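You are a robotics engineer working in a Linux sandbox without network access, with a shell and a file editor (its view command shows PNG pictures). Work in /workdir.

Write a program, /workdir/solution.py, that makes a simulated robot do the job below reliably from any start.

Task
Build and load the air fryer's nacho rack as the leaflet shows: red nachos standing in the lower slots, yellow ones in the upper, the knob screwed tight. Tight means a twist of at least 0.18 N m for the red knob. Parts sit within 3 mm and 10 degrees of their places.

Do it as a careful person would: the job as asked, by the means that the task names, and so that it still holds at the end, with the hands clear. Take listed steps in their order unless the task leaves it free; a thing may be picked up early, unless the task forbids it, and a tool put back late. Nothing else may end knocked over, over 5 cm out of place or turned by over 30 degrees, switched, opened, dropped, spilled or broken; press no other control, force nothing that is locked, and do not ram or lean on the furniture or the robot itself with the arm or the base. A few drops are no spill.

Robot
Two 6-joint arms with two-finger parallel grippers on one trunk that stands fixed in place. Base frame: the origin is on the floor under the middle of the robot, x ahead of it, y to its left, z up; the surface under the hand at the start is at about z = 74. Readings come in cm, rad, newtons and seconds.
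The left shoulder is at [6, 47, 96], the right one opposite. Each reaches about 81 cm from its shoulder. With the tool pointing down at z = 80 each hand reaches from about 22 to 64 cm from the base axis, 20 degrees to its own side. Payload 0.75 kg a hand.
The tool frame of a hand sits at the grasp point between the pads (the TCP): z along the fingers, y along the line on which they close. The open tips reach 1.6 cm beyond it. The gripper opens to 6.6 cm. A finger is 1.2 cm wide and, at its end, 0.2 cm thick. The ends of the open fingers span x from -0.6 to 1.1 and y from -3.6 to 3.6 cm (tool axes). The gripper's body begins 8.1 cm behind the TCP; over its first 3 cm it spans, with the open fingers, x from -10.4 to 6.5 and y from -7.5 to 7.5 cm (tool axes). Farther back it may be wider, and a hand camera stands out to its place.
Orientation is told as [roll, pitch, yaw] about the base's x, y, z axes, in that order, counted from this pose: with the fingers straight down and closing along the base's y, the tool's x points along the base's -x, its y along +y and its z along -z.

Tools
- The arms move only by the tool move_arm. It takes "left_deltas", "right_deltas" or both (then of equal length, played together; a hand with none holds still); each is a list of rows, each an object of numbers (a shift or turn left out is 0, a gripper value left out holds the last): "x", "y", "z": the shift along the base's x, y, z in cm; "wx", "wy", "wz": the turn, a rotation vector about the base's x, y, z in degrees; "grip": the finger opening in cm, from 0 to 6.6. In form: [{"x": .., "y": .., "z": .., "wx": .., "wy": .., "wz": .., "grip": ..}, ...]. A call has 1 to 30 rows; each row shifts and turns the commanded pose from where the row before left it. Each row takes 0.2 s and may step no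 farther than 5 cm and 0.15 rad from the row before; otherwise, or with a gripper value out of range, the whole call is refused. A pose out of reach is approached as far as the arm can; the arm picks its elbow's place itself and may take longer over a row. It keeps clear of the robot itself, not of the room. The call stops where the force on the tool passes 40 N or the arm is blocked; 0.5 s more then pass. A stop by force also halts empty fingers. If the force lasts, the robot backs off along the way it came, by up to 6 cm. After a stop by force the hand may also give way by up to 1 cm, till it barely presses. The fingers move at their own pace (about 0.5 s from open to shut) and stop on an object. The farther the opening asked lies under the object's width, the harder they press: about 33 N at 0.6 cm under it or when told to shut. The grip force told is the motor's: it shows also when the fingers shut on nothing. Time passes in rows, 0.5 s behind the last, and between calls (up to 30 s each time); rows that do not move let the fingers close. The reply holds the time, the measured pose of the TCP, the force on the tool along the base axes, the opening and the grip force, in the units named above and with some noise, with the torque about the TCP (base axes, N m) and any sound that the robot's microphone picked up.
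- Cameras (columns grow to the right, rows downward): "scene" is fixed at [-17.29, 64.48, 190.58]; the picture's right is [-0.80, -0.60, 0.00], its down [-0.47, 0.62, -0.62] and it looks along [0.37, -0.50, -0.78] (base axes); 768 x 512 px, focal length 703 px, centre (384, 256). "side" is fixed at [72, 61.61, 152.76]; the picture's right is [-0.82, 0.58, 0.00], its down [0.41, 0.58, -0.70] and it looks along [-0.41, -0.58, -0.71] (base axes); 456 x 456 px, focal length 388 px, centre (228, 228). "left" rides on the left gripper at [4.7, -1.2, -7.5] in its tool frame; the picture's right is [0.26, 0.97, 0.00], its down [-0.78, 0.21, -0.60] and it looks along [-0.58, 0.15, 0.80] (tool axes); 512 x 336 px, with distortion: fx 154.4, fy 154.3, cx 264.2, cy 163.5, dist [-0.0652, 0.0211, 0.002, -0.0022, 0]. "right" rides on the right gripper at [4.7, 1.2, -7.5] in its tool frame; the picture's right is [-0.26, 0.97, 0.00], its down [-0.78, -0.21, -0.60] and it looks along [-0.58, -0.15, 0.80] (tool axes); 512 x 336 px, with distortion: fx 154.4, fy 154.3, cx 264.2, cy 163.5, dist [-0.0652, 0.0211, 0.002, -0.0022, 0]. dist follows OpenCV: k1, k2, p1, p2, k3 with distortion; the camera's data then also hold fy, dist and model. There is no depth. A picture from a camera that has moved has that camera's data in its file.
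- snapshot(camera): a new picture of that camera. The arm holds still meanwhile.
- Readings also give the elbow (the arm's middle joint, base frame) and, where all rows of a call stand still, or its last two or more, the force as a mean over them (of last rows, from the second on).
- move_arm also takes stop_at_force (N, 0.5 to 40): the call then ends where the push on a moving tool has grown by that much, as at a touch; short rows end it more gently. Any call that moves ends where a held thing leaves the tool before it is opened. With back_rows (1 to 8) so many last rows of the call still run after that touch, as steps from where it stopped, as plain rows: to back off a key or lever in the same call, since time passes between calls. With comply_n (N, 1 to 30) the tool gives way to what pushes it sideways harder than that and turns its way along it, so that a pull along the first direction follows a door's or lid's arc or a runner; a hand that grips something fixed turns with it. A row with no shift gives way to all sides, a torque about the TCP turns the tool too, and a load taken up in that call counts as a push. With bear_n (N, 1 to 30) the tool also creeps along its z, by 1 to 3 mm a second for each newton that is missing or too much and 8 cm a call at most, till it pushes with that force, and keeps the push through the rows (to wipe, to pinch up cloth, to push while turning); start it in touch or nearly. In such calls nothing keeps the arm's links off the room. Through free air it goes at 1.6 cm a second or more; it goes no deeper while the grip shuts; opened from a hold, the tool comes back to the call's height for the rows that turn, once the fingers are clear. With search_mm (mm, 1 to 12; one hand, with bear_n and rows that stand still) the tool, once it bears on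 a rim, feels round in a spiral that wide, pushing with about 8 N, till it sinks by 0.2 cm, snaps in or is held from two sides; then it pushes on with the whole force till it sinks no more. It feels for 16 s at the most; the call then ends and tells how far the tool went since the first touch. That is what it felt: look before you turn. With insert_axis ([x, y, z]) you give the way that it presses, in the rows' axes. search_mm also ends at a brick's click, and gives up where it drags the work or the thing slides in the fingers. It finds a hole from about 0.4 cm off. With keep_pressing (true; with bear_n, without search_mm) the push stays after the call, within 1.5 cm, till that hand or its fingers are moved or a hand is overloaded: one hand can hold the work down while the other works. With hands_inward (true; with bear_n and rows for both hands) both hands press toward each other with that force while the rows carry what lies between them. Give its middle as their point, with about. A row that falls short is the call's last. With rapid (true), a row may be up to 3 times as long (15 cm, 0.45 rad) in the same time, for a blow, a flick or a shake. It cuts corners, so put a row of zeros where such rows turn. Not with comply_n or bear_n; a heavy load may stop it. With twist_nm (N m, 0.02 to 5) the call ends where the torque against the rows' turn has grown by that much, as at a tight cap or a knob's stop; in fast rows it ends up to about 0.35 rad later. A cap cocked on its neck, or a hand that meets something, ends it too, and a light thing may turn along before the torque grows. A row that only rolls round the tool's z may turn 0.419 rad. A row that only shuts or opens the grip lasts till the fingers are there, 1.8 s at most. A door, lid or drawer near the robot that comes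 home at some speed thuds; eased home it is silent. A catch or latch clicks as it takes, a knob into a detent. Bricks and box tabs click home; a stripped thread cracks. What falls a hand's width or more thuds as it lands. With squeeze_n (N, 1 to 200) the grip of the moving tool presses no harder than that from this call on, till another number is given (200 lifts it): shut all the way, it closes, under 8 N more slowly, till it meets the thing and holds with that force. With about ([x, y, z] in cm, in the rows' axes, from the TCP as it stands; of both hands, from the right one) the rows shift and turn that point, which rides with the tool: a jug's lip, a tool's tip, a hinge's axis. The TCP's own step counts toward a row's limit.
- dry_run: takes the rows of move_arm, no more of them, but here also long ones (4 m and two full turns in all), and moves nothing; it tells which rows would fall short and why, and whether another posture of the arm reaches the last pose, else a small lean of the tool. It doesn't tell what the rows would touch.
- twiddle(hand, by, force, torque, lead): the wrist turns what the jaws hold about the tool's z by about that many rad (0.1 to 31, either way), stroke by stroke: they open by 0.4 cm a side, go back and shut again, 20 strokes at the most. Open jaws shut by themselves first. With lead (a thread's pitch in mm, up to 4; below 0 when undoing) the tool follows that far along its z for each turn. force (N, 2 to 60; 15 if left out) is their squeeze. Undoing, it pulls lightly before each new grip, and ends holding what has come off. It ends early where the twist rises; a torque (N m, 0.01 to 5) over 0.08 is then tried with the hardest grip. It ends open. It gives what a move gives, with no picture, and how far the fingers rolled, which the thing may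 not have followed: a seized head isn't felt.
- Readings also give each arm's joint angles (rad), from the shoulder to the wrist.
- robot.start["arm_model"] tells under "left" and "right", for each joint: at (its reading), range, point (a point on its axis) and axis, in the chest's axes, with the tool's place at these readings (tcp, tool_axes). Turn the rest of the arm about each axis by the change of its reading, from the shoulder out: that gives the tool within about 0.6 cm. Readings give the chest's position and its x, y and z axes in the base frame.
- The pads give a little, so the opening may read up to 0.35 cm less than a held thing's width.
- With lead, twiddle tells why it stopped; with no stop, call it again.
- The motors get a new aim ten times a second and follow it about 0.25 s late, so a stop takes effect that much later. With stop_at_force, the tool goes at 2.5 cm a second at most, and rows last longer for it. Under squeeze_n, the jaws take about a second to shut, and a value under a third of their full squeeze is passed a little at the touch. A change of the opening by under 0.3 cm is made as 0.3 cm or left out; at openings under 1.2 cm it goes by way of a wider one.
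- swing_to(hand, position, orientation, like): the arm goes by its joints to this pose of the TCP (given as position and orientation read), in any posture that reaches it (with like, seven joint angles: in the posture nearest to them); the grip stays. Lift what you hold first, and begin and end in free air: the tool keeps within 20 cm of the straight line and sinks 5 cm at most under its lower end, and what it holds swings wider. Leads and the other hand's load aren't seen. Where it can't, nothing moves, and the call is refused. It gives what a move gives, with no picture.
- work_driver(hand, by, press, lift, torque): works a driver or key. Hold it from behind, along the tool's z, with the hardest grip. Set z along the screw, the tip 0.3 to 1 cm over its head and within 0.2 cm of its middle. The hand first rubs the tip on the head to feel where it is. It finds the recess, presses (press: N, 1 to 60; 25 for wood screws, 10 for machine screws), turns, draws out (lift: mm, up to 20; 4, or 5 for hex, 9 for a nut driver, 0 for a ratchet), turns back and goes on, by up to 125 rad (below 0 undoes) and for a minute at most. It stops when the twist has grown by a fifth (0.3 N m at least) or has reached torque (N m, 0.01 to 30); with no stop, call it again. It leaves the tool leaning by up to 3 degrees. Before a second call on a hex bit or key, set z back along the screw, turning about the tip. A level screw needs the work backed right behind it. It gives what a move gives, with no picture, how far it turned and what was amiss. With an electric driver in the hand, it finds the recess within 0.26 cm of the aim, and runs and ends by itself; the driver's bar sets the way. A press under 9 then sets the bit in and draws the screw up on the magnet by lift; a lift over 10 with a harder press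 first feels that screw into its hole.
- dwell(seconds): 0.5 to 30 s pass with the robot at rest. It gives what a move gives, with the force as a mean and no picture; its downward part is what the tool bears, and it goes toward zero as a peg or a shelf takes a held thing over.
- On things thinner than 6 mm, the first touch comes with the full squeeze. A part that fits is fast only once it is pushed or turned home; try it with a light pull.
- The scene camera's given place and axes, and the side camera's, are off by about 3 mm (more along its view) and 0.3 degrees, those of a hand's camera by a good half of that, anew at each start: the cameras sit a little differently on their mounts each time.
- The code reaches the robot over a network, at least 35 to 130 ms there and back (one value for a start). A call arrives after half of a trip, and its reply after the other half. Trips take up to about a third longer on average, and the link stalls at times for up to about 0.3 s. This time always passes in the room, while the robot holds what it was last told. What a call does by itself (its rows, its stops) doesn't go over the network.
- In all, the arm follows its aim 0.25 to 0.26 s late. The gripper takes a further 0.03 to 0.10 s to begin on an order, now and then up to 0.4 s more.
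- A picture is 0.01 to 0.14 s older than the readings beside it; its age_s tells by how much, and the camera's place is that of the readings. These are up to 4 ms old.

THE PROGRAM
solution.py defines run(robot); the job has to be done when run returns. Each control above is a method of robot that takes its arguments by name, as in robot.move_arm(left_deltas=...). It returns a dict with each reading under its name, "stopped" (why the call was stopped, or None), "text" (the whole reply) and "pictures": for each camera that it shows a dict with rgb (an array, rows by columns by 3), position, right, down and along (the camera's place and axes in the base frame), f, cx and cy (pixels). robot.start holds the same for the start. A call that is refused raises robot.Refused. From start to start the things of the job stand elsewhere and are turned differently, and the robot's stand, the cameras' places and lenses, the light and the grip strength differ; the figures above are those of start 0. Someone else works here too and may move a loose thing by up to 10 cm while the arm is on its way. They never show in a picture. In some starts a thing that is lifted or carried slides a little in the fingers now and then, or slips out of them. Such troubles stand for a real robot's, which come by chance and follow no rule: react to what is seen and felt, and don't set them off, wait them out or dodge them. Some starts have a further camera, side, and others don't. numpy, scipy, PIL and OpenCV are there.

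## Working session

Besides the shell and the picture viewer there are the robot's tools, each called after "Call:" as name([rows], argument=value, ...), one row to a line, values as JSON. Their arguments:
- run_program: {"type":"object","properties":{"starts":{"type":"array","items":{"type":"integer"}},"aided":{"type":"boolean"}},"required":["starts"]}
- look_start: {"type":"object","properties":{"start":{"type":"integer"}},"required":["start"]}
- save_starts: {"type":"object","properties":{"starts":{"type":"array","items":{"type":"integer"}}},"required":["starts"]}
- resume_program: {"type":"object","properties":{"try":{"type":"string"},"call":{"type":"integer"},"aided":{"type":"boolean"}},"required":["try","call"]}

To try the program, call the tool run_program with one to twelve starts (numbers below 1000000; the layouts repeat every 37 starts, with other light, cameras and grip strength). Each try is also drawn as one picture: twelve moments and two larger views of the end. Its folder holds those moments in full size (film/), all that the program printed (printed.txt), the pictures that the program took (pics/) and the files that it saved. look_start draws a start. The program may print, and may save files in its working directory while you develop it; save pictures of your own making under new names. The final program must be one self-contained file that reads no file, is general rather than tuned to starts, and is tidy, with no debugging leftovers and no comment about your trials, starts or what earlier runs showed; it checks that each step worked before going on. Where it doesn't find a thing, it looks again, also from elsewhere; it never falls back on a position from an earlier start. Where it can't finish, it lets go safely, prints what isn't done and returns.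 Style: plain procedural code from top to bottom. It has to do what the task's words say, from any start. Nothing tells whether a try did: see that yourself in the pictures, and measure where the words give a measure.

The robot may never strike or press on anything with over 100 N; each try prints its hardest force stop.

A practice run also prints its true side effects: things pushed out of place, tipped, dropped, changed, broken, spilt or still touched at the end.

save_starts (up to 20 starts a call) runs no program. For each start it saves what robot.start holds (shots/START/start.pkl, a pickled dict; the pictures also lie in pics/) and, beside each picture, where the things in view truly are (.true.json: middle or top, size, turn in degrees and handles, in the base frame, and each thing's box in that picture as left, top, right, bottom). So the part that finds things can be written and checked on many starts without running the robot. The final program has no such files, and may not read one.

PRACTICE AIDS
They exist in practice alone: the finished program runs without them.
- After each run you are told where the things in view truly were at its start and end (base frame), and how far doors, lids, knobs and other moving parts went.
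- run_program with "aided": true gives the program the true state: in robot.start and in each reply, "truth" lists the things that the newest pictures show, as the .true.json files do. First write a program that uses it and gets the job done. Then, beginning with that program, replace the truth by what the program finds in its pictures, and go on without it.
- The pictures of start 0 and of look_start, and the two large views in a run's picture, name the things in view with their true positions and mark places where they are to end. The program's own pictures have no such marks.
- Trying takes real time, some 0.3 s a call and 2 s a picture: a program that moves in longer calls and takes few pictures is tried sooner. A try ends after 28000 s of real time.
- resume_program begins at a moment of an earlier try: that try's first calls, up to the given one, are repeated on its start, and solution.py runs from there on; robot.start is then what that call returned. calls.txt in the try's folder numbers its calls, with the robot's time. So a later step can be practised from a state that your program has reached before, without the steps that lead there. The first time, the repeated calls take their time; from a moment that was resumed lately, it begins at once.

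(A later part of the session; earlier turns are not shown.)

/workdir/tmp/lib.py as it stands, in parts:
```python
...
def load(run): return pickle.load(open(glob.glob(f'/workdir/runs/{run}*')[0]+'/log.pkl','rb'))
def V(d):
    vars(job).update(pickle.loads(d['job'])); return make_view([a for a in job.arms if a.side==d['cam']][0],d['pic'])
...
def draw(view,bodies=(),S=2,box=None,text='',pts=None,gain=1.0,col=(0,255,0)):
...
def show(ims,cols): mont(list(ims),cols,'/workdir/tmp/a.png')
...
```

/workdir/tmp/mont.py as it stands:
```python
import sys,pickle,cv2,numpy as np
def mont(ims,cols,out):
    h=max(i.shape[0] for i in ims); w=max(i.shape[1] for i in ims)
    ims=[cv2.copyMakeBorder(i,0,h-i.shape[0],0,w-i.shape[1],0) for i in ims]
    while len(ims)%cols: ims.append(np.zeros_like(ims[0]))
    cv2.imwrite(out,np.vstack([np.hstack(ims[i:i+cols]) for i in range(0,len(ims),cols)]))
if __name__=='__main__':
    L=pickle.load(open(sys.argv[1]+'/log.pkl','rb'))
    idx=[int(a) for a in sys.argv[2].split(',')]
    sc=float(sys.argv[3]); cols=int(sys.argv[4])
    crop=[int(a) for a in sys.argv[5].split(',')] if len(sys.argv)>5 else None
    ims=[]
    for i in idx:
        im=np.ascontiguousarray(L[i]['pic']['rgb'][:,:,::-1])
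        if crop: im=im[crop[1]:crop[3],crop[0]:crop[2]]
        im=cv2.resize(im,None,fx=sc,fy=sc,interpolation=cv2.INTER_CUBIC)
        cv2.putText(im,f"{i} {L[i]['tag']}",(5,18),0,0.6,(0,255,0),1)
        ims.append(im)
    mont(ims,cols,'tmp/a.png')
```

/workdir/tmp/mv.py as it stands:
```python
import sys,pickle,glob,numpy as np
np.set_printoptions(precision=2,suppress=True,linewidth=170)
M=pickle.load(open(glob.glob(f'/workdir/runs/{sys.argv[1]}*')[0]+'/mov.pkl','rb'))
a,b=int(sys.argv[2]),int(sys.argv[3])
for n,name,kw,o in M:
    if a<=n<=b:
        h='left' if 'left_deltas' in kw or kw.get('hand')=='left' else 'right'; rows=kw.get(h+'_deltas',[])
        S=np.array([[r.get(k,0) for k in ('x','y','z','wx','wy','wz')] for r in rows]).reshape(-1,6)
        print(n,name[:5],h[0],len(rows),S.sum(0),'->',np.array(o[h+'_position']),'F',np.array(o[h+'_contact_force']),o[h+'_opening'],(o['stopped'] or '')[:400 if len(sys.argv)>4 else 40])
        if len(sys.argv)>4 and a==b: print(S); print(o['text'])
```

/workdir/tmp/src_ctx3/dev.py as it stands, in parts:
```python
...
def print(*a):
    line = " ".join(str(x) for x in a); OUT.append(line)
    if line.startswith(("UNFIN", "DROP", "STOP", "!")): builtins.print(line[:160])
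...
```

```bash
            if thing.radius > 2 and see_again(thing, views[0]):
                return views
        pose = seek(thing, views, last, within)
        if pose is not None:
            note(thing, pose)
            return views
    raise Unfinished("the %s was not found" % thing.name)


def agree_on_pan(middle):
    """Turn each arm's frame about its shoulder till both arms see the pan in the same place."""
    seen = [seek(job.pan, arm.views, middle, 40) for arm in job.arms]
    if any(pose is None for pose in seen):
        return
    levers = [np.cross((0, 0, 1), pose[:3, 3] - arm.shoulder)[:2] for arm, pose in zip(job.arms, seen)]
    angles = np.linalg.solve(np.c_[levers[0], -levers[1]], seen[1][:2, 3] - seen[0][:2, 3])
    print('agree', angles * 1000) #DEV
    if abs(angles).max() < 0.04:
        for arm, angle in zip(job.arms, angles):
            swing = shift(*arm.shoulder) @ turn(z=angle) @ shift(*-arm.shoulder)
            arm.offsets[0] += angle
            for thing in arm.views + [arm.rack]:
                thing.pose = swing @ thing.pose


def survey():
    """Calibrate both arms on their racks, find all the things and map the table."""
    for arm in job.arms:
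        home = arm.shoulder + 45 * heading(-33 * DEG * side_of(arm))
        seen = [make_view(arm, job.robot.start["pictures"][arm.side])]
        for aside in (0, -10, 10, None):
            places = find_discs(seen, GREY, 8.4, job.table + 0.5, home, 24)
            arm.rack.pose = calibrate(arm, shift(*places[0])) if places else None
            if arm.rack.pose is not None or aside is None:
                break
            seen = look_over(arm, home, aside)
        need(arm.rack.pose is not None, "the %s rack was not found" % arm.side)
        arm.views = look_over(arm, arm.rack.pose[:3, 3])
    middle = (job.arms[0].rack.pose[:3, 3] + job.arms[1].rack.pose[:3, 3]) / 2
    agree_on_pan(middle)
    for aside in (-12, 12, None):
        views = job.arms[0].views + job.arms[1].views
        for arm in job.arms:
            if arm.stand.pose is None:
                arm.stand.pose = seek(arm.stand, arm.views, arm.rack.pose[:3, 3] + (5, 18 * side_of(arm), 0), 22)
        for part in job.loose:
            if part.pose is None and (part is job.pan or job.pan.pose is not None):
                part.pose = seek(part, views, middle, 45)
        missing = [thing.name for thing in job.loose + [arm.stand for arm in job.arms] if thing.pose is None]
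        if not missing or aside is None:
            break
        for arm in job.arms:
            arm.views = look_over(arm, arm.rack.pose[:3, 3] + (4, 0, 0), aside * side_of(arm))
    need(not missing, "not found: " + ", ".join(missing))
    job.floor = floor_plan(views, middle)
    for arm in job.arms: arm.views = None #DEV


def begin(robot):
    job.robot, job.table, job.busy, job.tier, job.top = robot, 74.0, None, None, TIP
    job.arms = [new_arm(side, robot.start) for side in ("left", "right")]
    job.pan, job.riser, job.knob = job.loose = [new_thing(name) for name in ("pan", "riser", "knob")]
    for arm in job.arms:
        arm.rack, arm.stand = new_thing("rack"), new_thing("stand")
        job.loose.append(arm.rack)
    take(robot.start)


E
python3 - <<'E'
p='/workdir/src/b_see.py'; s=open(p).read()
s=s.replace('def match_holes(view, pose, within):','def match_holes(view, pose, within, degrees=22.5):')
s=s.replace('np.arange(-22.5, 22.5, 1.5) * DEG','np.arange(-degrees, degrees, 1.5) * DEG')
s=s.replace('''def fit_rack(view, guess, spread=LEVEL):
    return fit([view], rack_paint, HOLES, guess, spread, (4, 3, 2, 1.5))


''','')
s=s.replace("LEVEL = (1, 1, 0.06, 0.002, 0.002, 0.3)\n","")
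s=s.replace("pose, share, count = fit_rack(view, guess @ turn(z=yaw), (1, 1, 1, 0.08, 0.08, 0.05))","pose, share, count = fit([view], rack_paint, HOLES, guess @ turn(z=yaw), (1, 1, 1, 0.08, 0.08, 0.05),\n                                     (4, 3, 2, 1.5))")
open(p,'w').write(s)
E
cat > src/e_hand.py <<'E'
# ---------------------------------------------------------------- gripping and carrying

PINCH = 1.0
HOUSING = np.r_[[(x, y, -8.1) for x in np.linspace(-10.4, 6.5, 12) for y in np.linspace(-7.5, 7.5, 9)],
                [(x, y, z) for x, z in ((6.5, -6.2), (5.2, -6.6), (4.0, -7.0)) for y in (-3, -1.5, 0, 1.5, 3)]]


def pinch_at(point, yaw, lean):
    """The tool's pose that has the point between the fingers' ends."""
    return tool_at(point, yaw, lean) @ shift(z=-PINCH)


def comfortable(arm, pose, reach=REACH):
    q = inverse(arm, pose)
    return reaches(arm, pose, reach) and 0.33 < q[4] < 2.1 and abs(q[3]) < 1.85 and abs(q[5]) < 2.9


def at_cells(field, points):
    """The values that a map of the table has under the points."""
    cells = np.rint((points - job.floor.points[0, 0]) / CELL).astype(int).clip(0, len(field) - 1)
    return field[cells[..., 0], cells[..., 1]]


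def awkwardness(arm, pose, opening, without):
    """What counts against a grip: a wrist turned far round, and a hand near the table or the things on it."""
    fingers = np.concatenate([(FINGER + (0, opening / 2, 0)) * (1, side, 1) for side in (-1, 1)])
    points = apply(pose, np.r_[fingers, HOUSING])
    things = np.array(obstacles(without) + [(*job.pan.pose[:2, 3], 0.3 if job.top == TIP else 1.4, job.table + job.top)])
    beside = np.linalg.norm(points[:, None, :2] - things[:, :2], axis=2) - things[:, 2]
    foreign = at_cells(job.floor.room, points) + 0.3 * (points[:, 2] - job.table)
    clearance = min(np.maximum(beside, points[:, None, 2] - things[:, 3]).min(), foreign.min(),
                    points[len(fingers):, 2].min() - job.table)
    return 2 * abs(wrap(yaw_of(pose) - bearing(arm.shoulder, pose[:3, 3]))) + 25 * max(0.0, 1.1 - clearance)


def grip_costs(arm, part, foot, lean, yaws, rise):
    """For each yaw, how awkward it is to hold the part with its foot at a place and to raise it from there."""
    poses = [pinch_at(np.add(foot, (0, 0, part.pinch)), yaw, lean) for yaw in yaws]
    without = [part, job.pan] if foot[2] > job.table + 0.5 else [part]
    return np.array([awkwardness(arm, pose, part.width + 2, without)
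                     if comfortable(arm, pose, part.reach) and comfortable(arm, shift(z=rise) @ pose, part.reach)
                     else np.inf for pose in poses])


def plan_grip(arm, part, foot, rise, twist=None, step=10, most=90):
    """The cheapest way to take a part and set it down with its foot at a place: cost, grip here, grip there.

    twist, if given, is the turn that the part must get, up to quarter turns. The grips tried lie step degrees
    apart and lean by most degrees at most.
    """
    yaws, best = yaw_of(part.pose) + np.arange(0, 360, step) * DEG, (np.inf, None, None)
    for lean in np.arange(0, min(part.lean, most) + 1, 2) * DEG:
        if lean / DEG > best[0]:
            break
        costs = (grip_costs(arm, part, part.pose[:3, 3], lean, yaws, min(rise, 4))[:, None]
                 + grip_costs(arm, part, foot, lean, yaws + (twist or 0.0), rise) + lean / DEG)
        if twist is not None:
            costs[abs(wrap(yaws[:, None] - yaws, 90 * DEG)) > DEG] = np.inf
        i, j = np.unravel_index(costs.argmin(), costs.shape)
        if costs[i, j] < best[0]:
            best = (costs[i, j], pinch_at(part.pose[:3, 3] + (0, 0, part.pinch), yaws[i], lean),
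                    pinch_at(np.add(foot, (0, 0, part.pinch)), yaws[j] + (twist or 0.0), lean))
    return best


def look_closely(arm, part, grasp):
    """Look at a part from just above its grip. Returns whether it is still there."""
    open_to(arm, part.width + 2)
    travel(arm, grasp @ shift(z=-3.2), rest=1)
    view = look(arm)
    if not see_again(job.tier if part is job.pan and job.tier else part, view):
        return False
    if part is job.pan and not job.tier:
        see_post(view)
    if part.name == "rack":
        square_up(view, part)
    return True


def close_in(arm, grasp, width):
    """Go down to a grip from just above it, and shut the fingers. Returns whether they hold a thing of that width."""
    glide(arm, shift(z=1.1) @ grasp, speed=8.0)
    lower(arm, grasp, 0.6)
    if shut_on(arm, width):
        if VERBOSE: print('  took', arm.opening, err(arm, grasp)) #DEV
        return True
    print('MISSED', DEV.n, width, arm.opening, err(arm, grasp)) #DEV
    let_go(arm, width)
    return False


def in_fingers(arm, pose):
    """The pose, in the tool's frame, of a thing that was at a pose and has been gripped about its middle."""
    held = inv(where(arm)) @ pose
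    held[1, 3] = 0.0
    return held


def take_part(arm, part, grasp):
    """Grip a part that the hand is above. Returns its pose in the hand, or None."""
    grasp = shift(*part.pose[:3, 3] + (0, 0, part.pinch) - apply(grasp, (0, 0, PINCH))) @ grasp
    return in_fingers(arm, part.pose) if close_in(arm, grasp, part.width) else None


def let_go(arm, width):
    """Open the fingers and draw them back."""
    open_to(arm, max(width, arm.opening) + 1.2 if arm.holding else max(width + 1.2, arm.opening))
    glide(arm, shift(z=2) @ where(arm) @ shift(z=-2.0), speed=10.0, rest=1)


def set_down(arm, part, held, end):
    """Put a held part on the table and let go."""
    travel(arm, shift(z=1.5) @ end, speed=12.0)
    lower(arm, shift(z=-0.1) @ end, 0.6, 0.4)
    pose = where(arm) @ held
    part.pose = placed(*pose[:2, 3], job.table, yaw_of(pose))
    let_go(arm, part.width)


def carry(arm, part, spot):
    """Move a small part to a free spot on the table."""
    for _ in range(4):
        locate(arm, part)
        cost, grasp, end = plan_grip(arm, part, spot, 5.0)
        need(cost < np.inf, "the %s is out of reach" % part.name)
        print('carry', part.name, arm.side, round(cost, 1), six(grasp @ DOWN), six(end @ DOWN)) #DEV
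        held = take_part(arm, part, grasp) if look_closely(arm, part, grasp) else None
        if held is not None:
            try:
                return set_down(arm, part, held, end)
            except Dropped:
                part.pose = shift(*where(arm)[:2, 3], job.table)
    raise Unfinished("the %s could not be moved" % part.name)


# ---------------------------------------------------------------- making room

def free_cells(radius, without):
    """The table's cells, and at each the gap that a disc there leaves to the other things."""
    points = job.floor.points
    gaps = [apart(points.T, thing).T - thing[2] for thing in obstacles(without)]
    return points, np.min(gaps + [job.floor.room], 0) - radius


def small_parts():
    return [part for part in job.loose if part.radius < 2]


def pan_route(main, most):
    """Straight legs along which the pan slides to within a distance of the main arm, and as near the other as may be."""
    points, gaps = free_cells(job.pan.radius, [job.pan] + small_parts())
    gaps = np.minimum(gaps, job.floor.edge - 5.7)
    cost = 0.4 * np.maximum(10 - job.floor.edge, 0) + 0.6 * np.maximum(3 - gaps, 0)
    for arm in job.arms:
        distance = apart(points.T, arm.shoulder).T
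        cost += 3 * np.maximum(distance - most, 0) if arm is main else np.maximum(distance - 59, 0)
    for part in small_parts():
        cost += 1.5 * (apart(points.T, part.pose[:3, 3]).T < 12)
    route, ends = [job.pan.pose[:3, 3]], points[gaps > 0.8]
    for _ in range(3):
        ways = route[-1] + (ends - route[-1]) * np.linspace(0, 1, 30)[:, None, None]
        open_way = at_cells(gaps, ways).min(0) >= min(0.8, at_cells(gaps, route[-1]) - 0.2)
        gains = np.where(open_way, at_cells(cost, route[-1]) - at_cells(cost, ends), 0) - 0.02 * apart(ends.T, route[-1])
        if len(ends) == 0 or gains.max() < 2.5:
            break
        route.append(ends[gains.argmax()])
    return route


def side_spot(arm, part, way):
    """A free place for a small part, well within the arm's reach and away from the pan's way."""
    points, gaps = free_cells(part.radius, [part])
    distance = apart(points.T, arm.shoulder).T
    cost = (4 * np.maximum(4 - gaps, 0) + 4 * np.maximum(3.5 - job.floor.edge, 0) + 2 * np.maximum(distance - 53, 0)
            + 2 * np.maximum(28 - distance, 0) + 0.1 * apart(points.T, part.pose[:3, 3]).T
            + 2 * np.maximum(17 - np.min([apart(points.T, point).T for point in way], 0), 0))
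    for other in job.arms:
        cost += 100 * (side_of(other) * apply(inv(other.stand.pose), points)[..., 1] > -7)
    return points[np.unravel_index(cost.argmin(), cost.shape)]


def nearer_arm(pose):
    return min(job.arms, key=lambda arm: apart(arm.shoulder, pose[:3, 3]))


def slide_pan(spot):
    """Slide the pan straight to a spot, by its post or the hub of the upper rack: it is too heavy to lift."""
    arm = min(job.arms, key=lambda arm: plan_grip(arm, job.pan, spot, 0.0)[0])
    expected = job.pan.pose[:3, 3]
    locate(arm, job.pan)
    cost, grasp, end = plan_grip(arm, job.pan, spot, 0.0, 0.0)
    if grasp is None:
        cost, grasp, end = plan_grip(arm, job.pan, spot, 0.0)
    need(cost < np.inf, "the pan is out of reach")
    if apart(expected, job.pan.pose[:3, 3]) > 2 or not look_closely(arm, job.pan, grasp):
        return
    held = take_part(arm, job.pan, grasp)
    if held is not None:
        print('slide', arm.side, six(grasp @ DOWN), six(end @ DOWN)) #DEV
        try:
            glide(arm, shift(z=where(arm)[2, 3] - end[2, 3]) @ end, speed=7.0, rest=1)
        except Dropped:
            pass
        if VERBOSE: print('  slid', err(arm, end), arm.force, arm.opening) #DEV
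        pose = where(arm) @ held
        pose = placed(*pose[:2, 3], job.table, yaw_of(pose))
        if job.tier:
            job.tier.pose = pose @ inv(job.pan.pose) @ job.tier.pose
        job.pan.pose = pose
        let_go(arm, job.pan.width)


def bring_pan(main, most=54.5):
    """Move the pan to where the arms reach it, and the small parts out of its way."""
    for _ in range(6):
        route = pan_route(main, most)
        print('pan route', np.array(route)[:, :2].round(1).tolist(), np.array([apart(a.shoulder, route[-1]) for a in job.arms]), main.side) #DEV
        if len(route) == 1:
            return
        way = np.concatenate([np.linspace(a, b, 12) for a, b in zip(route, route[1:])])
        for part in small_parts():
            if apart(way[2:].T, part.pose[:3, 3]).min() < 11.5:
                arm = nearer_arm(part.pose)
                carry(arm, part, side_spot(arm, part, way))
        slide_pan(route[1])


E
cat > src/f_stack.py <<'E'
# ---------------------------------------------------------------- stacking on the post

def feel_post(arm):
    """Find how the square post is turned: the jaws come closest when they lie flat on two of its sides."""
    pan, felt, turns = job.pan, [], np.arange(90) * DEG
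    locate(arm, pan)
    for _ in range(12):
        grasp = plan_grip(arm, pan, pan.pose[:3, 3], 0.0, step=90)[1]
        need(grasp is not None, "the pan is out of reach")
        if not felt:
            if not look_closely(arm, pan, grasp) or take_part(arm, pan, grasp) is None:
                locate(arm, pan)
                continue
        else:
            glide(arm, grasp)
            if not shut_on(arm, pan.width):
                felt = []
                let_go(arm, pan.width)
                continue
        felt = felt[-1:] + [(yaw_of(where(arm)), arm.opening)]
        print('feel', round(felt[-1][0] / DEG), arm.opening) #DEV
        middle = apply(where(arm) @ in_fingers(arm, shift(z=pan.pinch) @ pan.pose), (0, 0, 0))
        open_to(arm, pan.width + 2)
        if felt[-1][1] < 0.83:
            pan.pose = placed(*middle[:2], job.table, felt[-1][0])
            glide(arm, shift(z=4) @ where(arm))
            if look_closely(arm, pan, grasp):
                return
            felt = []
            continue
        misfit = sum(weight * (0.8 * (abs(np.cos(turns - yaw)) + abs(np.sin(turns - yaw))) - 0.05 - width) ** 2
                     for weight, (yaw, width) in zip((3, 1), felt[::-1]))
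        pan.pose = placed(*middle[:2], job.table, turns[misfit.argmin()])
    raise Unfinished("the pan's post was not found")


def in_hand(arm, part, held):
    """Look at a held part, since it may have slid in the fingers."""
    view = look(arm)
    seen, merit = refit(part, view, view.tool @ held, (0.3, 0.3, 0.3, 0.05, 0.05, part.spin / 3))
    if VERBOSE: print('  in hand', six(inv(view.tool @ held) @ seen)) #DEV
    return held if merit < 0.45 else inv(view.tool) @ seen


def sink(arm, goal, step):
    """Lower the tool to the goal; where the held part rests on an edge, stir it till it goes on."""
    left = lower(arm, goal, step)
    for radius in (0.12, 0.2, 0.3, 0.4):
        if left < 0.35:
            break
        print('wiggle', DEV.n, radius, err(arm, goal), arm.force) #DEV
        wiggle(arm, radius, 0.4 * radius)
        if where(arm)[2, 3] - goal[2, 3] < left - 0.15:
            left = lower(arm, goal, step)
    return left < 0.35


def slide_on(arm, seated, seat):
    """Lower a held part over the post till the tool is at its seated pose. Returns whether it got there."""
    stages = (TIP + 0.15, 0.5), (SHOULDER + 0.15, 0.4), (SHOULDER - 1.0, 0.3), (seat, 0.9)
    return all(sink(arm, shift(z=height - seat) @ seated, step) for height, step in stages)


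def try_on_post(arm, part, seat):
    """Take a part and slide it down the post, till its foot is at the given height. Returns whether it got there."""
    locate(arm, part)
    foot, rise = job.pan.pose[:3, 3] + (0, 0, seat), TIP + 1.5 - seat
    grasp = plan_grip(arm, part, foot, rise)[1]
    need(grasp is not None, "the %s is out of reach" % part.name)
    if not look_closely(arm, part, grasp):
        return False
    twist = yaw_of(job.pan.pose) - yaw_of(part.pose) if part.name == "rack" else None
    cost, grasp, end = plan_grip(arm, part, foot, rise, twist)
    print('put', part.name, arm.side, round(cost, 1), six(grasp @ DOWN), six(end @ DOWN)) #DEV
    held = take_part(arm, part, grasp)
    if held is None:
        return False
    grasp = where(arm)
    travel(arm, shift(z=rise) @ end, rest=1, speed=14.0)
    held = in_hand(arm, part, held)
    yaw = yaw_of(where(arm) @ held)
    if twist is not None:
        yaw += wrap(yaw_of(job.pan.pose) - yaw, 90 * DEG)
    if slide_on(arm, placed(*foot, yaw) @ inv(held), seat):
        part.pose = placed(*foot, yaw)
        let_go(arm, part.width)
        return True
    glide(arm, shift(z=rise) @ end, speed=5.0)
    set_down(arm, part, held, grasp)
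    return False


def put_on_post(arm, part):
    """Put a rack or the riser on the post, on top of what is there."""
    seat = job.pan.height if job.tier else BOSS
    for _ in range(4):
        if part.name == "rack":
            feel_post(arm)
        else:
            locate(arm, job.pan)
        try:
            if try_on_post(arm, part, seat):
                break
        except Dropped:
            part.pose = shift(*where(arm)[:2, 3], job.table)
    else:
        raise Unfinished("the %s did not go on the post" % part.name)
    job.loose = [other for other in job.loose if other is not part]
    part.foot, job.pan.height = seat, seat + part.height
    if part.name == "rack":
        job.tier = part
        locate(arm, part)
        print('tier', six(part.pose)) #DEV
        need(abs(part.pose[2, 3] - job.table - seat) < 0.35, "the rack is not seated")
    if seat > 5:
        job.pan.pinch, job.pan.width = seat + part.pinch, part.width


def screw_knob(arm):
    """Set the knob on the post's threaded tip and screw it tight."""
    knob, seat = job.knob, job.pan.height
    for _ in range(5):
        locate(arm, job.pan)
        foot = job.pan.pose[:3, 3] + (0, 0, seat)
        locate(arm, knob)
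        cost, grasp, end = plan_grip(arm, knob, foot, 2.5, step=45, most=0)
        if cost > 20:
            carry(arm, knob, side_spot(arm, knob, [foot]))
            continue
        print('knob', arm.side, round(cost, 1), six(grasp @ DOWN), six(end @ DOWN)) #DEV
        held = take_part(arm, knob, grasp) if look_closely(arm, knob, grasp) else None
        if held is None:
            continue
        travel(arm, shift(z=2.5) @ end, rest=1)
        held = in_hand(arm, knob, held)
        seated = placed(*foot, yaw_of(where(arm) @ held)) @ inv(held)
        mark('knob') #DEV
        lower(arm, shift(z=TIP + 0.15 - seat) @ seated, 0.5)
        left = lower(arm, seated, 0.25)
        print('knob rests', left) #DEV
        return seated
    raise Unfinished("the knob could not be set on the post")


E
cat > src/g_nacho.py <<'E'
# ---------------------------------------------------------------- the nachos

NACHO_PINCH, NACHO_WIDTH, NACHO_OPENING = 2.9, 0.3, 1.8


def slot_pose(holder, k):
    pose = holder.pose @ holder.slots[k]
    return placed(*pose[:3, 3], yaw_of(pose))


def slot_grip(arm, pose, lean, rise, pinch=NACHO_PINCH):
    """The better of the two ways to hold a nacho that stands at the pose: its cost and the tool's pose."""
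    best = np.inf, None
    for flip in (0, np.pi):
        grasp = pinch_at(apply(pose, (0, 0, pinch)), yaw_of(pose) + flip, lean)
        if comfortable(arm, grasp, 57.6) and comfortable(arm, shift(z=rise) @ grasp):
            cost = awkwardness(arm, grasp, NACHO_OPENING, [job.pan, arm.stand])
            if cost < best[0]:
                best = cost, grasp
    return best


def plan_nacho(arm, sources, targets):
    """The cheapest move from one of some slots to one of others, each given as holder and number, or None."""
    best = 60.0, None
    for lean in np.arange(0, 35, 2) * DEG:
        if lean / DEG > best[0] or not sources or not targets:
            break
        ends = [min(((*slot_grip(arm, slot_pose(*slot), lean, 2.5), slot) for slot in slots), key=lambda end: end[0])
                for slots in (sources, targets)]
        cost = ends[0][0] + ends[1][0] + lean / DEG
        if cost < best[0]:
            best = cost, SimpleNamespace(arm=arm, lean=lean, source=ends[0][2], target=ends[1][2], cost=cost,
                                         grasp=ends[0][1], end=ends[1][1])
    return best[1]


def see_nacho(views, colour, pose, spread=(0.4, 0.08, 0.03, 0.04, 0.02, 0.02)):
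    """The pose of a nacho that stands near the given one, or None."""
    seen, share, count = fit(views, PAINTS[colour], [NACHO], pose, spread, (5, 3, 2, 1.5))
    if VERBOSE: print('  nacho', six(inv(pose) @ seen), round(share, 2), count) #DEV
    return seen if share > 0.3 and count > 8 else None


def take_nacho(arm, holder, k, grasp):
    """Take the nacho out of a slot. Returns its pose in the hand, or None."""
    before = slot_pose(holder, k)
    open_to(arm, NACHO_OPENING)
    travel(arm, shift(z=3.2) @ grasp if reaches(arm, shift(z=3.2) @ grasp) else grasp @ shift(z=-3.2), rest=1)
    view = look(arm)
    if not see_again(holder, view):
        locate(arm, holder)
        return None
    pose = slot_pose(holder, k)
    seen = see_nacho([view], holder.load[k], pose)
    if seen is not None:
        pose = pose @ shift(*(inv(pose) @ seen)[:2, 3])
    if not close_in(arm, pose @ inv(before) @ grasp, NACHO_WIDTH):
        return None
    held = inv(where(arm)) @ pose
    held = shift(y=-apply(held, (0, 0, NACHO_PINCH))[1]) @ held
    glide(arm, shift(z=2.5) @ where(arm), speed=8.0)
    return held


def set_nacho(arm, holder, k, end, held, colour):
    """Stand the held nacho in a slot and let go. Returns whether it went in."""
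    for _ in range(3):
        flip = turn(z=np.pi * round((yaw_of(end @ held) - yaw_of(slot_pose(holder, k))) / np.pi))
        travel(arm, shift(z=2.2) @ slot_pose(holder, k) @ flip @ inv(held), rest=1)
        view = look(arm)
        see_nacho([view], colour, view.tool @ held, (0.3, 0.02, 0.3, 0.01, 0.15, 0.01)) #DEV
        if not see_again(holder, view):
            locate(arm, holder)
            continue
        seated = slot_pose(holder, k) @ flip @ inv(held)
        lower(arm, shift(z=1.25) @ seated, 0.5)
        left = lower(arm, seated, 0.45, 0.4)
        if VERBOSE: print('  set', err(arm, seated)) #DEV
        if left < 0.35:
            let_go(arm, NACHO_WIDTH)
            return True
        print('NOT IN', DEV.n, left) #DEV
        glide(arm, shift(z=2.2) @ seated, speed=6.0)
    return False


def move_nacho(move):
    arm, (source, i), (target, j) = move.arm, move.source, move.target
    colour = source.load[i]
    print('nacho', DEV.n, arm.side, colour, source.name, i, '->', j, 'lean', round(move.lean / DEG), 'cost', round(move.cost, 1)) #DEV
    held = take_nacho(arm, source, i, move.grasp)
    if held is None:
        return
    source.load[i] = None
    if set_nacho(arm, target, j, move.end, held, colour):
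        target.load[j] = colour
        view = look(arm)
        see_again(target, view)
        nacho_colour([view], slot_pose(target, j))
        see_nacho([view], colour, slot_pose(target, j))
    else:
        need(set_nacho(arm, source, i, move.grasp, held, colour), "a nacho went into no slot")
        source.load[i] = colour


def read_stand(arm):
    """See which nachos are in the arm's stand."""
    stand, views = arm.stand, []
    open_to(arm, WIDE)
    locate(arm, stand)
    for along in (-6, 5):
        travel(arm, vantage(arm, apply(stand.pose, (along, 0, 2)), 17, yaw_of(stand.pose) - side_of(arm) * 75 * DEG), rest=1)
        views.append(look(arm))
        see_again(stand, views[-1])
    stand.load = [nacho_colour(views, slot_pose(stand, k)) for k in range(8)]
    print('stand', arm.side, six(stand.pose), stand.load) #DEV


def slide_stand(arm, distance):
    """Slide the arm's stand along its length, by the nacho in its nearest slot or by that slot's walls."""
    stand = arm.stand
    pinch, width = (NACHO_PINCH - 0.6, NACHO_WIDTH) if stand.load[0] else (0.85, 0.8)
    before = slot_pose(stand, 0)
    grasp = min((slot_grip(arm, before, lean * DEG, 2.5, pinch) for lean in (0, 10, 20)), key=lambda grip: grip[0])[1]
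    need(grasp is not None, "the nacho stand is out of reach")
    open_to(arm, width + 1.5)
    travel(arm, shift(z=3.5) @ grasp, rest=1)
    if see_again(stand, look(arm)) and close_in(arm, slot_pose(stand, 0) @ inv(before) @ grasp, width):
        start = where(arm)
        glide(arm, shift(*distance * stand.pose[:3, 0]) @ start, speed=4.0, rest=1)
        stand.pose = shift(*where(arm)[:2, 3] - start[:2, 3]) @ stand.pose
        let_go(arm, width)
    locate(arm, stand)


def draw_stand(arm):
    """Draw the stand nearer, if the arm does not reach all of its nachos."""
    read_stand(arm)
    arm.stand.home = arm.stand.pose
    for _ in range(3):
        ahead, aside = apply(inv(arm.stand.pose), arm.shoulder)[:2] - arm.stand.slots[7][:2, 3]
        excess = -ahead - np.sqrt(57.0 ** 2 - max(abs(aside) - 3, 8) ** 2)
        print('excess', excess) #DEV
        if excess < 0:
            return
        slide_stand(arm, -excess - 0.6)


def return_stand(arm):
    """Push the stand back to where it was."""
    for _ in range(3):
        distance = (inv(arm.stand.pose) @ arm.stand.home)[0, 3]
        print('stand off by', distance) #DEV
        if distance < 1.5:
            return
        slide_stand(arm, distance)


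def fill_tier(main, colour):
    """Stand a nacho of that colour in each slot of the topmost rack.

    The other arm goes first, since it reaches only the slots on its side. Where those are too few, the main
    arm moves nachos on from them.
    """
    other, tier = next(arm for arm in job.arms if arm is not main), job.tier
    for _ in range(30):
        empty = [(tier, k) for k in range(8) if tier.load[k] is None]
        if not empty:
            return
        stock = {arm.side: [(arm.stand, k) for k in range(8) if arm.stand.load[k] == colour] for arm in job.arms}
        if stock[other.side]:
            move = plan_nacho(other, stock[other.side], empty)
            if move is None:
                near = [(tier, k) for k in range(8) if tier.load[k] and plan_nacho(other, stock[other.side], [(tier, k)])]
                move = plan_nacho(main, near, empty)
        else:
            move = plan_nacho(main, stock[main.side], empty)
        need(move is not None, "%d %s nachos are missing or out of reach" % (len(empty), colour))
        move_nacho(move)
    raise Unfinished("the %s nachos are not all in place" % colour)


E
cat > tmp/e5.py <<'E'
def experiment(robot):
    global VERBOSE
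    begin(robot); survey(); mark('survey')
    main = job.main = nearer_arm(job.knob.pose); other = [a for a in job.arms if a is not main][0]
    VERBOSE = True
    bring_pan(main); mark('pan')
    put_on_post(main, main.rack); bring_pan(main); mark('rack')
    put_on_post(nearer_arm(job.riser.pose), job.riser); mark('riser')
    for arm in job.arms: draw_stand(arm)
    mark('stands')
    fill_tier(main, 'red'); mark('red')
    put_on_post(other, other.rack); mark('rack2')
    screw_knob(main); mark('knobset')
E
./mk.sh tmp/e5.py
```

```text
(no output)
```

Call:
run_program(starts=[0])

```text
start 0: the program ran to its end; ended at 706 s after 526 calls; force stops 0; side effects: none; picture: runs/025_start0/film.png
truly, at the start (base frame, cm): black drip pan middle [47.0, -3.0, 79.1], turned -90.0 degrees; round slotted rack middle [45.4, 17.8, 75.0], turned -90.0 degrees; round slotted rack middle [46.2, -24.8, 75.0], turned 82.0 degrees; black riser middle [29.5, -22.1, 75.8], turned -97.0 degrees; red chilli nacho middle [28.4, 35.7, 77.5], turned -88.0 degrees; red chilli nacho middle [34.6, 35.9, 77.5], turned -88.0 degrees; red chilli nacho middle [37.7, 36.0, 77.5], turned -88.0 degrees; red chilli nacho middle [47.0, 36.4, 77.5], turned -88.0 degrees; red chilli nacho middle [40.3, -40.7, 77.5], turned -92.0 degrees; red chilli nacho middle [49.6, -40.9, 77.5], turned -92.0 degrees; red chilli nacho middle [52.7, -41.0, 77.5], turned -92.0 degrees; red chilli nacho middle [58.9, -41.2, 77.5], turned -92.0 degrees; yellow corn nacho middle [31.5, 35.8, 77.5], turned -88.0 degrees; yellow corn nacho middle [40.8, 36.2, 77.5], turned -88.0 degrees; yellow corn nacho middle [43.9, 36.3, 77.5], turned -88.0 degrees; yellow corn nacho middle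 [50.1, 36.5, 77.5], turned -88.0 degrees
truly, at the end (base frame, cm): black drip pan middle [39.0, -4.3, 79.1], turned -129.0 degrees; round slotted rack middle [39.1, -4.2, 81.0], turned -129.0 degrees; round slotted rack middle [39.0, -4.2, 76.1], turned 53.0 degrees; black riser middle [25.4, 5.9, 75.4], turned 31.0 degrees; red chilli nacho middle [35.0, -1.2, 77.7], turned -36.0 degrees; red chilli nacho middle [38.5, 1.1, 77.7], turned -82.0 degrees; red chilli nacho middle [42.1, 0.0, 77.7], turned -127.0 degrees; red chilli nacho middle [34.1, -5.0, 77.7], turned 9.0 degrees; red chilli nacho middle [36.0, -8.4, 77.7], turned -127.0 degrees; red chilli nacho middle [39.7, -9.4, 77.7], turned -81.0 degrees; red chilli nacho middle [43.2, -7.4, 77.7], turned 144.0 degrees; yellow corn nacho middle [31.4, 35.8, 77.5], turned -88.0 degrees; yellow corn nacho middle [40.6, 36.2, 77.5], turned -88.0 degrees; yellow corn nacho middle [43.7, 36.3, 77.5], turned -88.0 degrees; yellow corn nacho middle [49.9, 36.5, 77.5], turned -88.0 degrees; yellow corn nacho middle [37.6, -40.5, 77.5], turned -91.0 degrees
STOPPED 103 stopped in row 7 (right hand): the held thing left the tool; the commanded pose is now the measured one 1.1909790449851738
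DROPPED 103 0.95 [39.28 -3.62 82.83]
STOPPED 486 stopped in row 5 (left hand): the held thing left the tool; the commanded pose is now the measured one 1.460089070848543
DROPPED 486 2.4 [44.5  18.37 86.44]
UNFINISHED the rack is not seated
```

```bash
cd /workdir && cat runs/025_start0/out.txt | cut -c1-150 | grep -v "  lower\|  refit\|chroma" | head -190
```

```text
cal 5 [44.76 18.63 74.07 -0.75  0.19  1.57] 2.539509808314794
agree [-4.33 15.79]
MARK survey 77 t 136.3
pan route [[46.8, -2.1], [38.3, -3.3]] [59.82 54.34] right
carry knob right 0.2 [ 33.26 -11.86  77.2    0.     0.    51.41] [ 33.11 -27.73  77.2    0.     0.    31.41]
  took 2.73 [ 0.9  0.4 -1.  -0.1 -0.1  0.1]
  post [46.61 -2.04 74.    0.   -0.    0.  ] 0.6 12
  took 1.09 [-0.3 -0.  -1.2  0.2  0.1  0.6]
slide right [ 46.53  -2.24  82.77   0.   -14.    50.  ] [ 38.16  -3.52  82.77   0.   -14.    50.  ]
STOPPED 103 stopped in row 7 (right hand): the held thing left the tool; the commanded pose is now the measured one 1.1909790449851738
DROPPED 103 0.95 [39.28 -3.62 82.83]
  slid [11.2 -1.1  0.6 -0.3 -0.4 -0.2] [-0.5 -0.2  0.2] 0.0
pan route [[39.5, -3.5]] [60.59 54.94] right
MARK pan 105 t 176.3
  post [43.42 -2.92 74.   -0.    0.   -0.72] 0.35 7
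  took 0.81 [-0.7 -0.9 -0.9 -0.1  0.5 -0.5]
feel 89 0.81
  post [43.39 -2.92 74.   -0.    0.   88.76] 0.5 10
  square [np.float64(0.45), np.float64(0.3)]
put rack right 6.5 [ 46.37 -23.9   76.68  -0.    -6.    33.07] [43.31 -2.99 77.71  0.   -6.   38.76]
  took 2.37 [ 0.6 -0.  -0.3  0.2 -0.1 -0. ]
  in hand [ 0.08  0.01 -0.27  2.08 -4.35 -1.84]
wiggle 154 0.12 [ 1.7  1.4  3.8  0.6 -0.4  0.1] [ -4.4 -12.8  11.5]
wiggle 155 0.2 [-0.2  0.7  2.3  0.2 -0.1 -0.5] [12.8 10.2  8.1]
tier [42.93 -3.28 75.11  0.03  0.23 -5.7 ]
pan route [[42.9, -3.3], [38.3, -3.3]] [59.82 54.34] right
  took 1.04 [ 0.5  0.9 -0.1 -0.1  0.   0.2]
slide right [42.86 -3.35 82.8   0.   -4.   48.76] [38.27 -3.38 82.8   0.   -4.   48.76]
  slid [ 2.9 -5.8 -1.  -0.8 -0.1  0.1] [11.8 10.8 -5.2] 0.78
pan route [[38.6, -4.1]] [60.61 53.87] right
MARK rack 175 t 258.3
put riser right 0.2 [ 29.71 -21.53  77.49   0.     0.    50.  ] [38.74 -3.7  80.7   0.    0.   50.  ]
  took 2.6 [ 0.2 -0.1  0.2  0.3  0.3 -0.2]
  in hand [ 0.1   0.03 -0.03  0.55 -0.15  0.  ]
MARK riser 204 t 289.3
stand left [38.54 36.73 73.81  0.01  0.01  2.65] ['red', 'yellow', 'red', 'red', 'yellow', 'yellow', 'red', 'yellow']
excess -13.413623174214102
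stand right [ 48.76 -39.94  74.     0.    -0.    -0.24] ['yellow', 'red', 'yellow', 'yellow', 'red', 'red', 'yellow', 'red']
excess -2.8383112947089018
MARK stands 219 t 317.9
nacho 219 left red stand 0 -> 3 lean 0 cost 2.9
  nacho [ 0.02 -0.01 -0.   -0.29  0.17  0.05] 0.76 35
  took 0.13 [-0.6 -0.9  0.1 -0.2  0.3  0.1]
  nacho [-0.09 -0.01  0.26  0.23 -1.15 -0.24] 0.54 15
  set [-0.9 -0.2 -1.  -0.1  0.1 -0. ]
  nacho [ 0.03 -0.02 -0.    0.05  0.07 -0.24] 0.65 26
nacho 239 left red stand 2 -> 2 lean 0 cost 3.3
  nacho [ 0.01  0.   -0.   -0.18 -0.17 -0.29] 0.64 30
  took 0.13 [ 0.1  0.3 -0.8  0.5 -0.1  0.1]
  nacho [-0.05 -0.01  0.26  0.23 -1.43 -0.24] 0.58 15
  set [-0.   0.9 -0.3  0.2 -0.  -0. ]
  nacho [ 0.06 -0.06 -0.   -0.02  0.26 -0.36] 0.72 28
nacho 258 left red stand 3 -> 1 lean 22 cost 27.0
  nacho [ 0.08 -0.01  0.    0.68 -0.39 -0.68] 0.75 45
  took 0.13 [ 1.  -0.1 -1.2 -0.2 -0.3 -0.1]
  nacho [ 0.12 -0.01  0.28  0.15 -3.81 -0.27] 0.47 16
  set [-0.6 -0.  -0.7  0.   0.2 -0.2]
  nacho [-0.06 -0.01 -0.   -0.6   0.07 -0.65] 0.63 36
nacho 278 left red stand 6 -> 4 lean 12 cost 27.9
  nacho [ 0.07  0.01  0.    0.78 -0.12 -1.04] 0.73 38
  took 0.13 [-0.9  0.4 -2.1 -0.3  0.3  0.3]
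  nacho [-0.02 -0.01  0.22  0.15 -1.04 -0.13] 0.5 15
  set [ 0.4 -1.7  8.8 -0.7 -0.4  0. ]
NOT IN 290 0.88081273862187
  nacho [-0.01 -0.01  0.23  0.13 -1.46 -0.18] 0.6 18
  set [-0.4  0.3  0.3  0.3 -0.  -0.2]
  nacho [-0.15 -0.04 -0.    0.16  0.12  0.17] 0.54 26
nacho 302 right red stand 1 -> 5 lean 0 cost 2.7
  nacho [-0.06 -0.   -0.   -0.74 -0.02 -0.18] 0.78 32
  took 0.13 [-0.2  0.3 -0.5  0.  -0.1 -0.1]
  nacho [ 0.1  -0.    0.03 -0.05  2.44  0.03] 0.59 16
  set [ 1.1  0.8  3.6  0.2 -0.3 -0.1]
NOT IN 321 0.36459994226306947
  nacho [ 0.05 -0.    0.01 -0.11  2.27  0.04] 0.63 17
  set [-0.1  0.   4.2 -0.1 -0.   0.1]
NOT IN 333 0.42308387772460776
  nacho [ 0.05 -0.   -0.   -0.13  2.08 -0.01] 0.59 16
  set [ 1.4  1.9  4.   0.4 -0.5 -0.2]
NOT IN 341 0.40158146013958174
  nacho [ 0.06  0.   -0.03 -0.07  1.23 -0.01] 0.52 14
  set [ 0.7  0.2  3.5 -0.  -0.3  0.2]
nacho 354 right red stand 1 -> 5 lean 0 cost 2.8
  nacho [ 0.07  0.02 -0.   -0.61  0.03  0.56] 0.74 32
  took 0.13 [-1.1  0.  -0.1  0.2  0.1  0.1]
  nacho [ 0.08 -0.01  0.2   0.12  1.28  0.15] 0.67 18
  set [-0.3  0.5  0.6  0.2 -0.1  0.3]
  nacho [-0.08  0.05 -0.    0.34  0.1   0.1 ] 0.73 27
nacho 373 right red stand 4 -> 6 lean 0 cost 4.7
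  nacho [-0.02  0.02 -0.   -0.2  -0.07  0.59] 0.72 34
  took 0.13 [-0.4  0.9 -1.1 -0.2  0.   0.1]
  nacho [ 0.11 -0.01  0.21  0.13  1.23  0.15] 0.54 14
  set [ 0.2 -0.2 -0.2 -0.1  0.1 -0.1]
  nacho [-0.    0.   -0.   -0.23  0.05  0.22] 0.7 28
nacho 398 right red stand 5 -> 7 lean 0 cost 5.6
  nacho [-0.01  0.01 -0.   -0.18 -0.08  0.51] 0.88 42
  took 0.13 [ 1.  -1.3 -1.2 -0.2 -0.3 -0.3]
  nacho [-0.   -0.    0.   -0.06  1.19  0.  ] 0.54 14
  set [-0.5 -0.7  1.2  0.1  0.3  0. ]
  nacho [-0.01 -0.05 -0.    0.05 -0.19  0.4 ] 0.63 26
nacho 423 right red stand 7 -> 0 lean 4 cost 8.2
  nacho [-0.    0.02  0.   -0.07  0.26  0.91] 0.88 42
  took 0.13 [ 2.9  0.5 -0.   0.5 -0.3 -0.1]
  nacho [-0.02 -0.    0.04 -0.05  3.57  0.11] 0.5 15
  set [ 0.7  0.1  1.4  0.3 -0.2 -0.1]
  nacho [ 0.03  0.04 -0.    0.33 -0.05  0.7 ] 0.71 29
MARK red 445 t 605.2
MISSED 457 0.95 2.57 [-0.7  0.3 -5.1 -0.   0.2  0.1]
  took 1.07 [ 0.2  0.6 -2.4  0.3 -0.3  0.2]
feel -91 1.07
feel -38 0.78
  square [np.float64(0.7), np.float64(0.3)]
put rack left 12.6 [ 44.59  18.52  76.62   0.   -12.   -29.07] [ 38.69  -3.52  83.37  -0.   -12.   -67.92]
  took 2.34 [-0.5 -0.9  0.1  0.2 -0.1  0.1]
STOPPED 486 stopped in row 5 (left hand): the held thing left the tool; the commanded pose is now the measured one 1.460089070848543
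DROPPED 486 2.4 [44.5  18.37 86.44]
  took 0.78 [-1.7  0.  -2.  -0.1  0.  -0.4]
feel -38 0.78
  square [np.float64(0.85), np.float64(0.25)]
put rack left 12.7 [ 44.25  18.7   76.64   0.   -12.   -28.56] [ 38.68  -3.53  83.37   0.   -12.   -68.34]
  took 2.34 [ 0.1  0.   0.1 -0.2 -0.1 -0.3]
  in hand [ 0.03  0.02  0.01 -0.17 -0.82 -0.25]
tier [ 38.92  -3.64  80.3   -0.71  -0.08 -38.57]
UNFINISHED the rack is not seated
```

View /workdir/runs/025_start0/film.png

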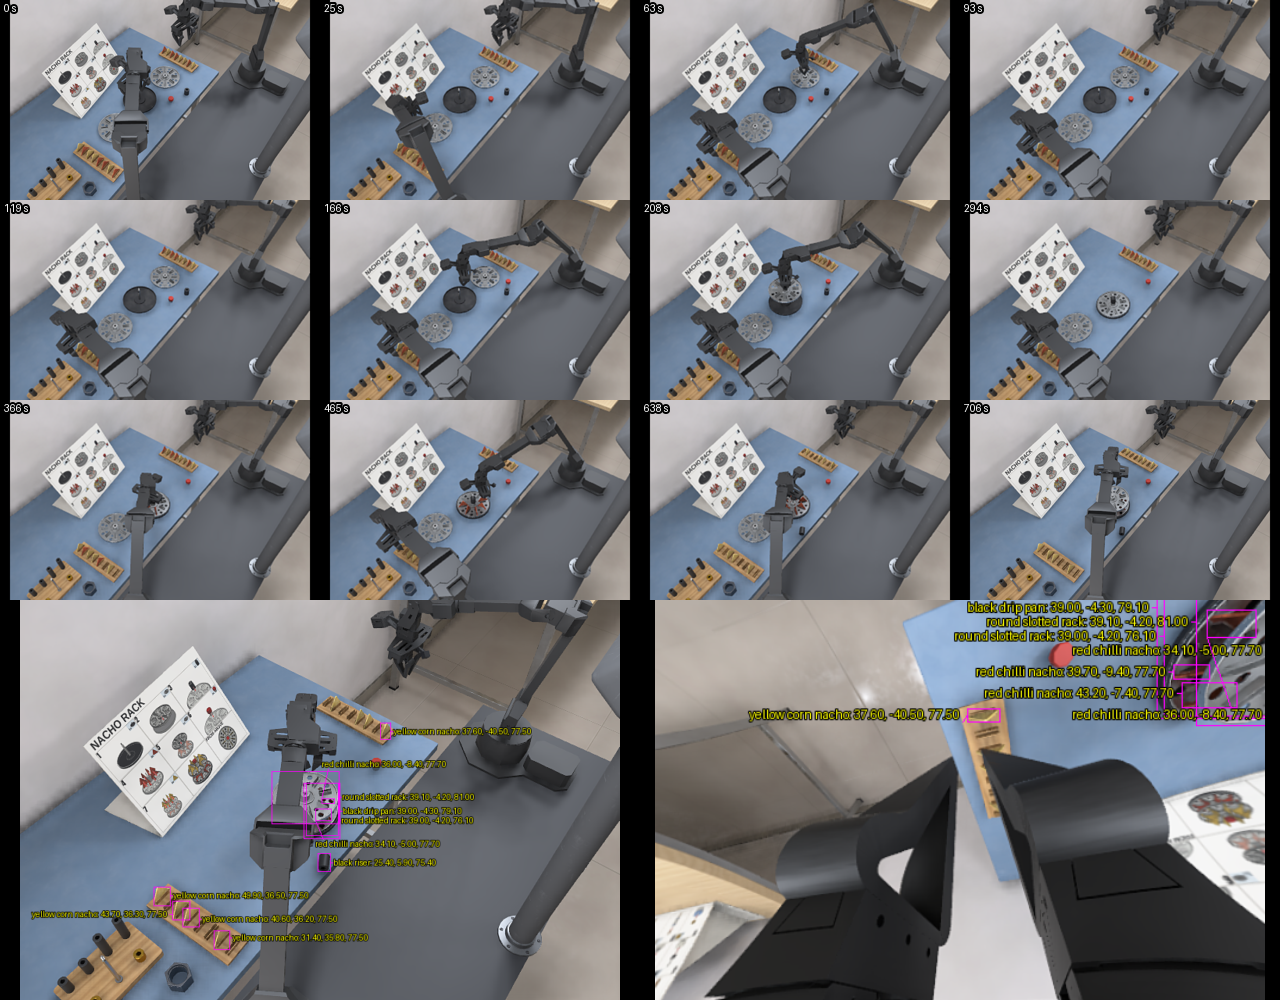

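```bash
cd /workdir && grep -n "lower 45[0-9]\|lower 28[4-9]\|lower 290\|lower 23[0-9]\|lower 22[0-9]\|lower 38[0-9]\|lower 39[0-9]" runs/025_start0/out.txt | cut -c1-120; python3 tmp/mv.py 025 100 104 v | cut -c1-250 | head -30; cat > tmp/q1.py <<'E'
exec(open('/workdir/tmp/lib.py').read())
L=load('025')
print([(d['n'],d['cam'][0],d['tag'].split('<')[0]) for d in L if d['n']<80])
ims=[]
for d in L:
    if d['tag'].startswith('set_nacho') and len(ims)<6 and d['n']>270:
        v=V(d); ims.append(draw(v,[],S=4,box=(180,20,340,200),text=str(d['n'])))
show(ims,3)
E
python3 tmp/q1.py
```

```text
162:  lower 225 0.6 [-0.7  1.7  4.5  0.4  0.1  0.1] [2.  1.8 6. ] 1.82
163:  lower 226 0.15 [-0.5 -0.2  3.3 -0.1  0.1  0.1] [-6.7  4.   5.4] 1.82
164:  lower 227 0.33 [ 1.1  0.3  0.3  0.1 -0.5 -0.3] [ 1.8 -0.4  4. ] 1.82
165:  lower 228 0.03 [-0.6 -0.3  0.2 -0.1  0.2  0.2] [-8.6  3.3  2.8] 1.82
169:  lower 233 0.13 [-0.5  0.6 -0.1  0.1  0.2  0.4] [-10.1  17.1   2.7] 0.13
170:  lower 234 0.45 [ 0.7  0.   7.9 -0.2 -0.3 -0.1] [ 0.3 -0.7  4. ] 0.13
171:  lower 235 0.45 [ 0.  -1.1  3.8  0.   0.1  0. ] [-9.7 16.2  1.9] 0.13
172:  lower 236 0.38 [-0.9 -0.2 -1.  -0.1  0.1 -0. ] [ 1.  -3.1  4.2] 0.13
218:  lower 284 0.56 [-1.1  0.5 -1.9  0.   0.3 -0.1] [-1.5 -0.3  5. ] 1.85
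222:  lower 289 1.02 [ 0.   0.1 -3.5 -0.3  0.1  0.2] [ 11.6 -25.6  -4.7] 0.13
223:  lower 290 0.45 [ 0.4 -1.7  8.8 -0.7 -0.4  0. ] [-0.3  1.8  3.3] 0.13
312:  lower 380 0.15 [ 0.   1.1  1.7  0.2  0.  -0.1] [2.3 1.  3.5] 1.85
313:  lower 381 0.15 [-0.5 -1.3 -0.2 -0.1  0.2 -0. ] [-2.8 -0.9  4.2] 1.85
314:  lower 382 0.0 [-0.7  0.8 -1.1 -0.2  0.   0.1] [-10.   -2.1   3. ] 1.85
318:  lower 387 0.15 [-0.9 -0.6  6.6  0.   0.2  0.2] [-10.5 -11.6   1.8] 0.13
319:  lower 388 0.5 [ 1.   0.5  1.  -0.2  0.1 -0.1] [-7.1 -9.3  2.8] 0.13
320:  lower 389 0.34 [ 2.   1.5  0.3  0.2 -0.4 -0.1] [5.4 4.5 9. ] 0.13
321:  lower 390 0.18 [ 1.6  1.2  0.2  0.5 -0.3  0.1] [12.1 12.  10.7] 0.13
322:  lower 391 0.02 [-1.6 -1.5 -2.6 -0.5  0.3  0. ] [2.4 0.8 3.2] 0.13
323:  lower 392 0.15 [-1.3 -0.3  7.4 -0.1  0.1  0. ] [2.3 2.8 4.3] 0.13
324:  lower 393 0.45 [-0.6 -0.5  2.3 -0.3  0.2  0.1] [ -8.8 -10.3   3.1] 0.13
325:  lower 394 0.23 [ 0.3 -1.2 -0.4  0.2 -0.1 -0.1] [3.9 4.2 7.6] 0.13
326:  lower 395 0.0 [ 0.2 -0.2 -0.2 -0.1  0.1 -0.1] [-11.1 -11.7   3. ] 0.13
377:  lower 453 0.15 [ 0.7  0.3  7.3 -0.1  0.   0.1] [-12.1  17.6   1.1] 2.94
378:  lower 454 0.6 [ 0.1 -0.3  1.4  0.2  0.1 -0.1] [-4.2  6.6  2.8] 2.94
379:  lower 455 0.35 [-0.  -1.9  0.6 -0.1 -0.2 -0.1] [ 2.3 -2.4  5.5] 2.94
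380:  lower 456 0.3 [-1.2 -0.1 -5.1  0.1  0.  -0.2] [ 1.6 -3.6  4.5] 2.94
100 move_ r 1 [ 0.04  0.16 -0.6   0.39  0.12  0.27] -> [47.04 -3.47 82.91] F [-11.9 -12.1   1.8] 2.94 
101 move_ r 1 [-0.23 -0.43 -0.84 -0.54  0.45  0.18] -> [46.97 -3.59 82.43] F [3.  4.5 4. ] 2.94 
102 move_ r 1 [0 0 0 0 0 0] -> [46.93 -3.58 82.39] F [-2.3 -0.4  4.8] 1.09 
103 move_ r 9 [-7.97 -0.79  2.18  1.45 -1.89 -0.35] -> [39.8  -4.88 82.59] F [-0.5 -0.2  0.2] 0.0 stopped in row 7 (right hand): the held thing left the tool; the commanded pose is now the measured one
104 move_ r 1 [0 0 0 0 0 0] -> [39.8  -4.88 82.59] F [-0.6  1.6 -0.1] 2.21 
[(2, 'l', 'calibrate'), (4, 'l', 'calibrate'), (6, 'l', 'calibrate'), (8, 'l', 'calibrate'), (10, 'l', 'calibrate'), (12, 'l', 'calibrate'), (14, 'l', 'calibrate'), (16, 'l', 'calibrate'), (18, 'l', 'calibrate'), (20, 'l', 'look_over'), (22, 'l', 'look_over'), (24, 'l', 'look_over'), (27, 'r', 'calibrate'), (29, 'r', 'calibrate'), (31, 'r', 'calibrate'), (33, 'r', 'calibrate'), (35, 'r', 'calibrate'), (37, 'r', 'calibrate'), (39, 'r', 'calibrate'), (41, 'r', 'calibrate'), (43, 'r', 'calibrate'), (45, 'r', 'look_over'), (47, 'r', 'look_over'), (49, 'r', 'look_over'), (52, 'l', 'look_over'), (54, 'l', 'look_over'), (56, 'l', 'look_over'), (59, 'r', 'look_over'), (61, 'r', 'look_over'), (63, 'r', 'look_over'), (66, 'l', 'look_over'), (68, 'l', 'look_over'), (70, 'l', 'look_over'), (73, 'r', 'look_over'), (75, 'r', 'look_over'), (77, 'r', 'look_over'), (79, 'r', 'locate')]
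```

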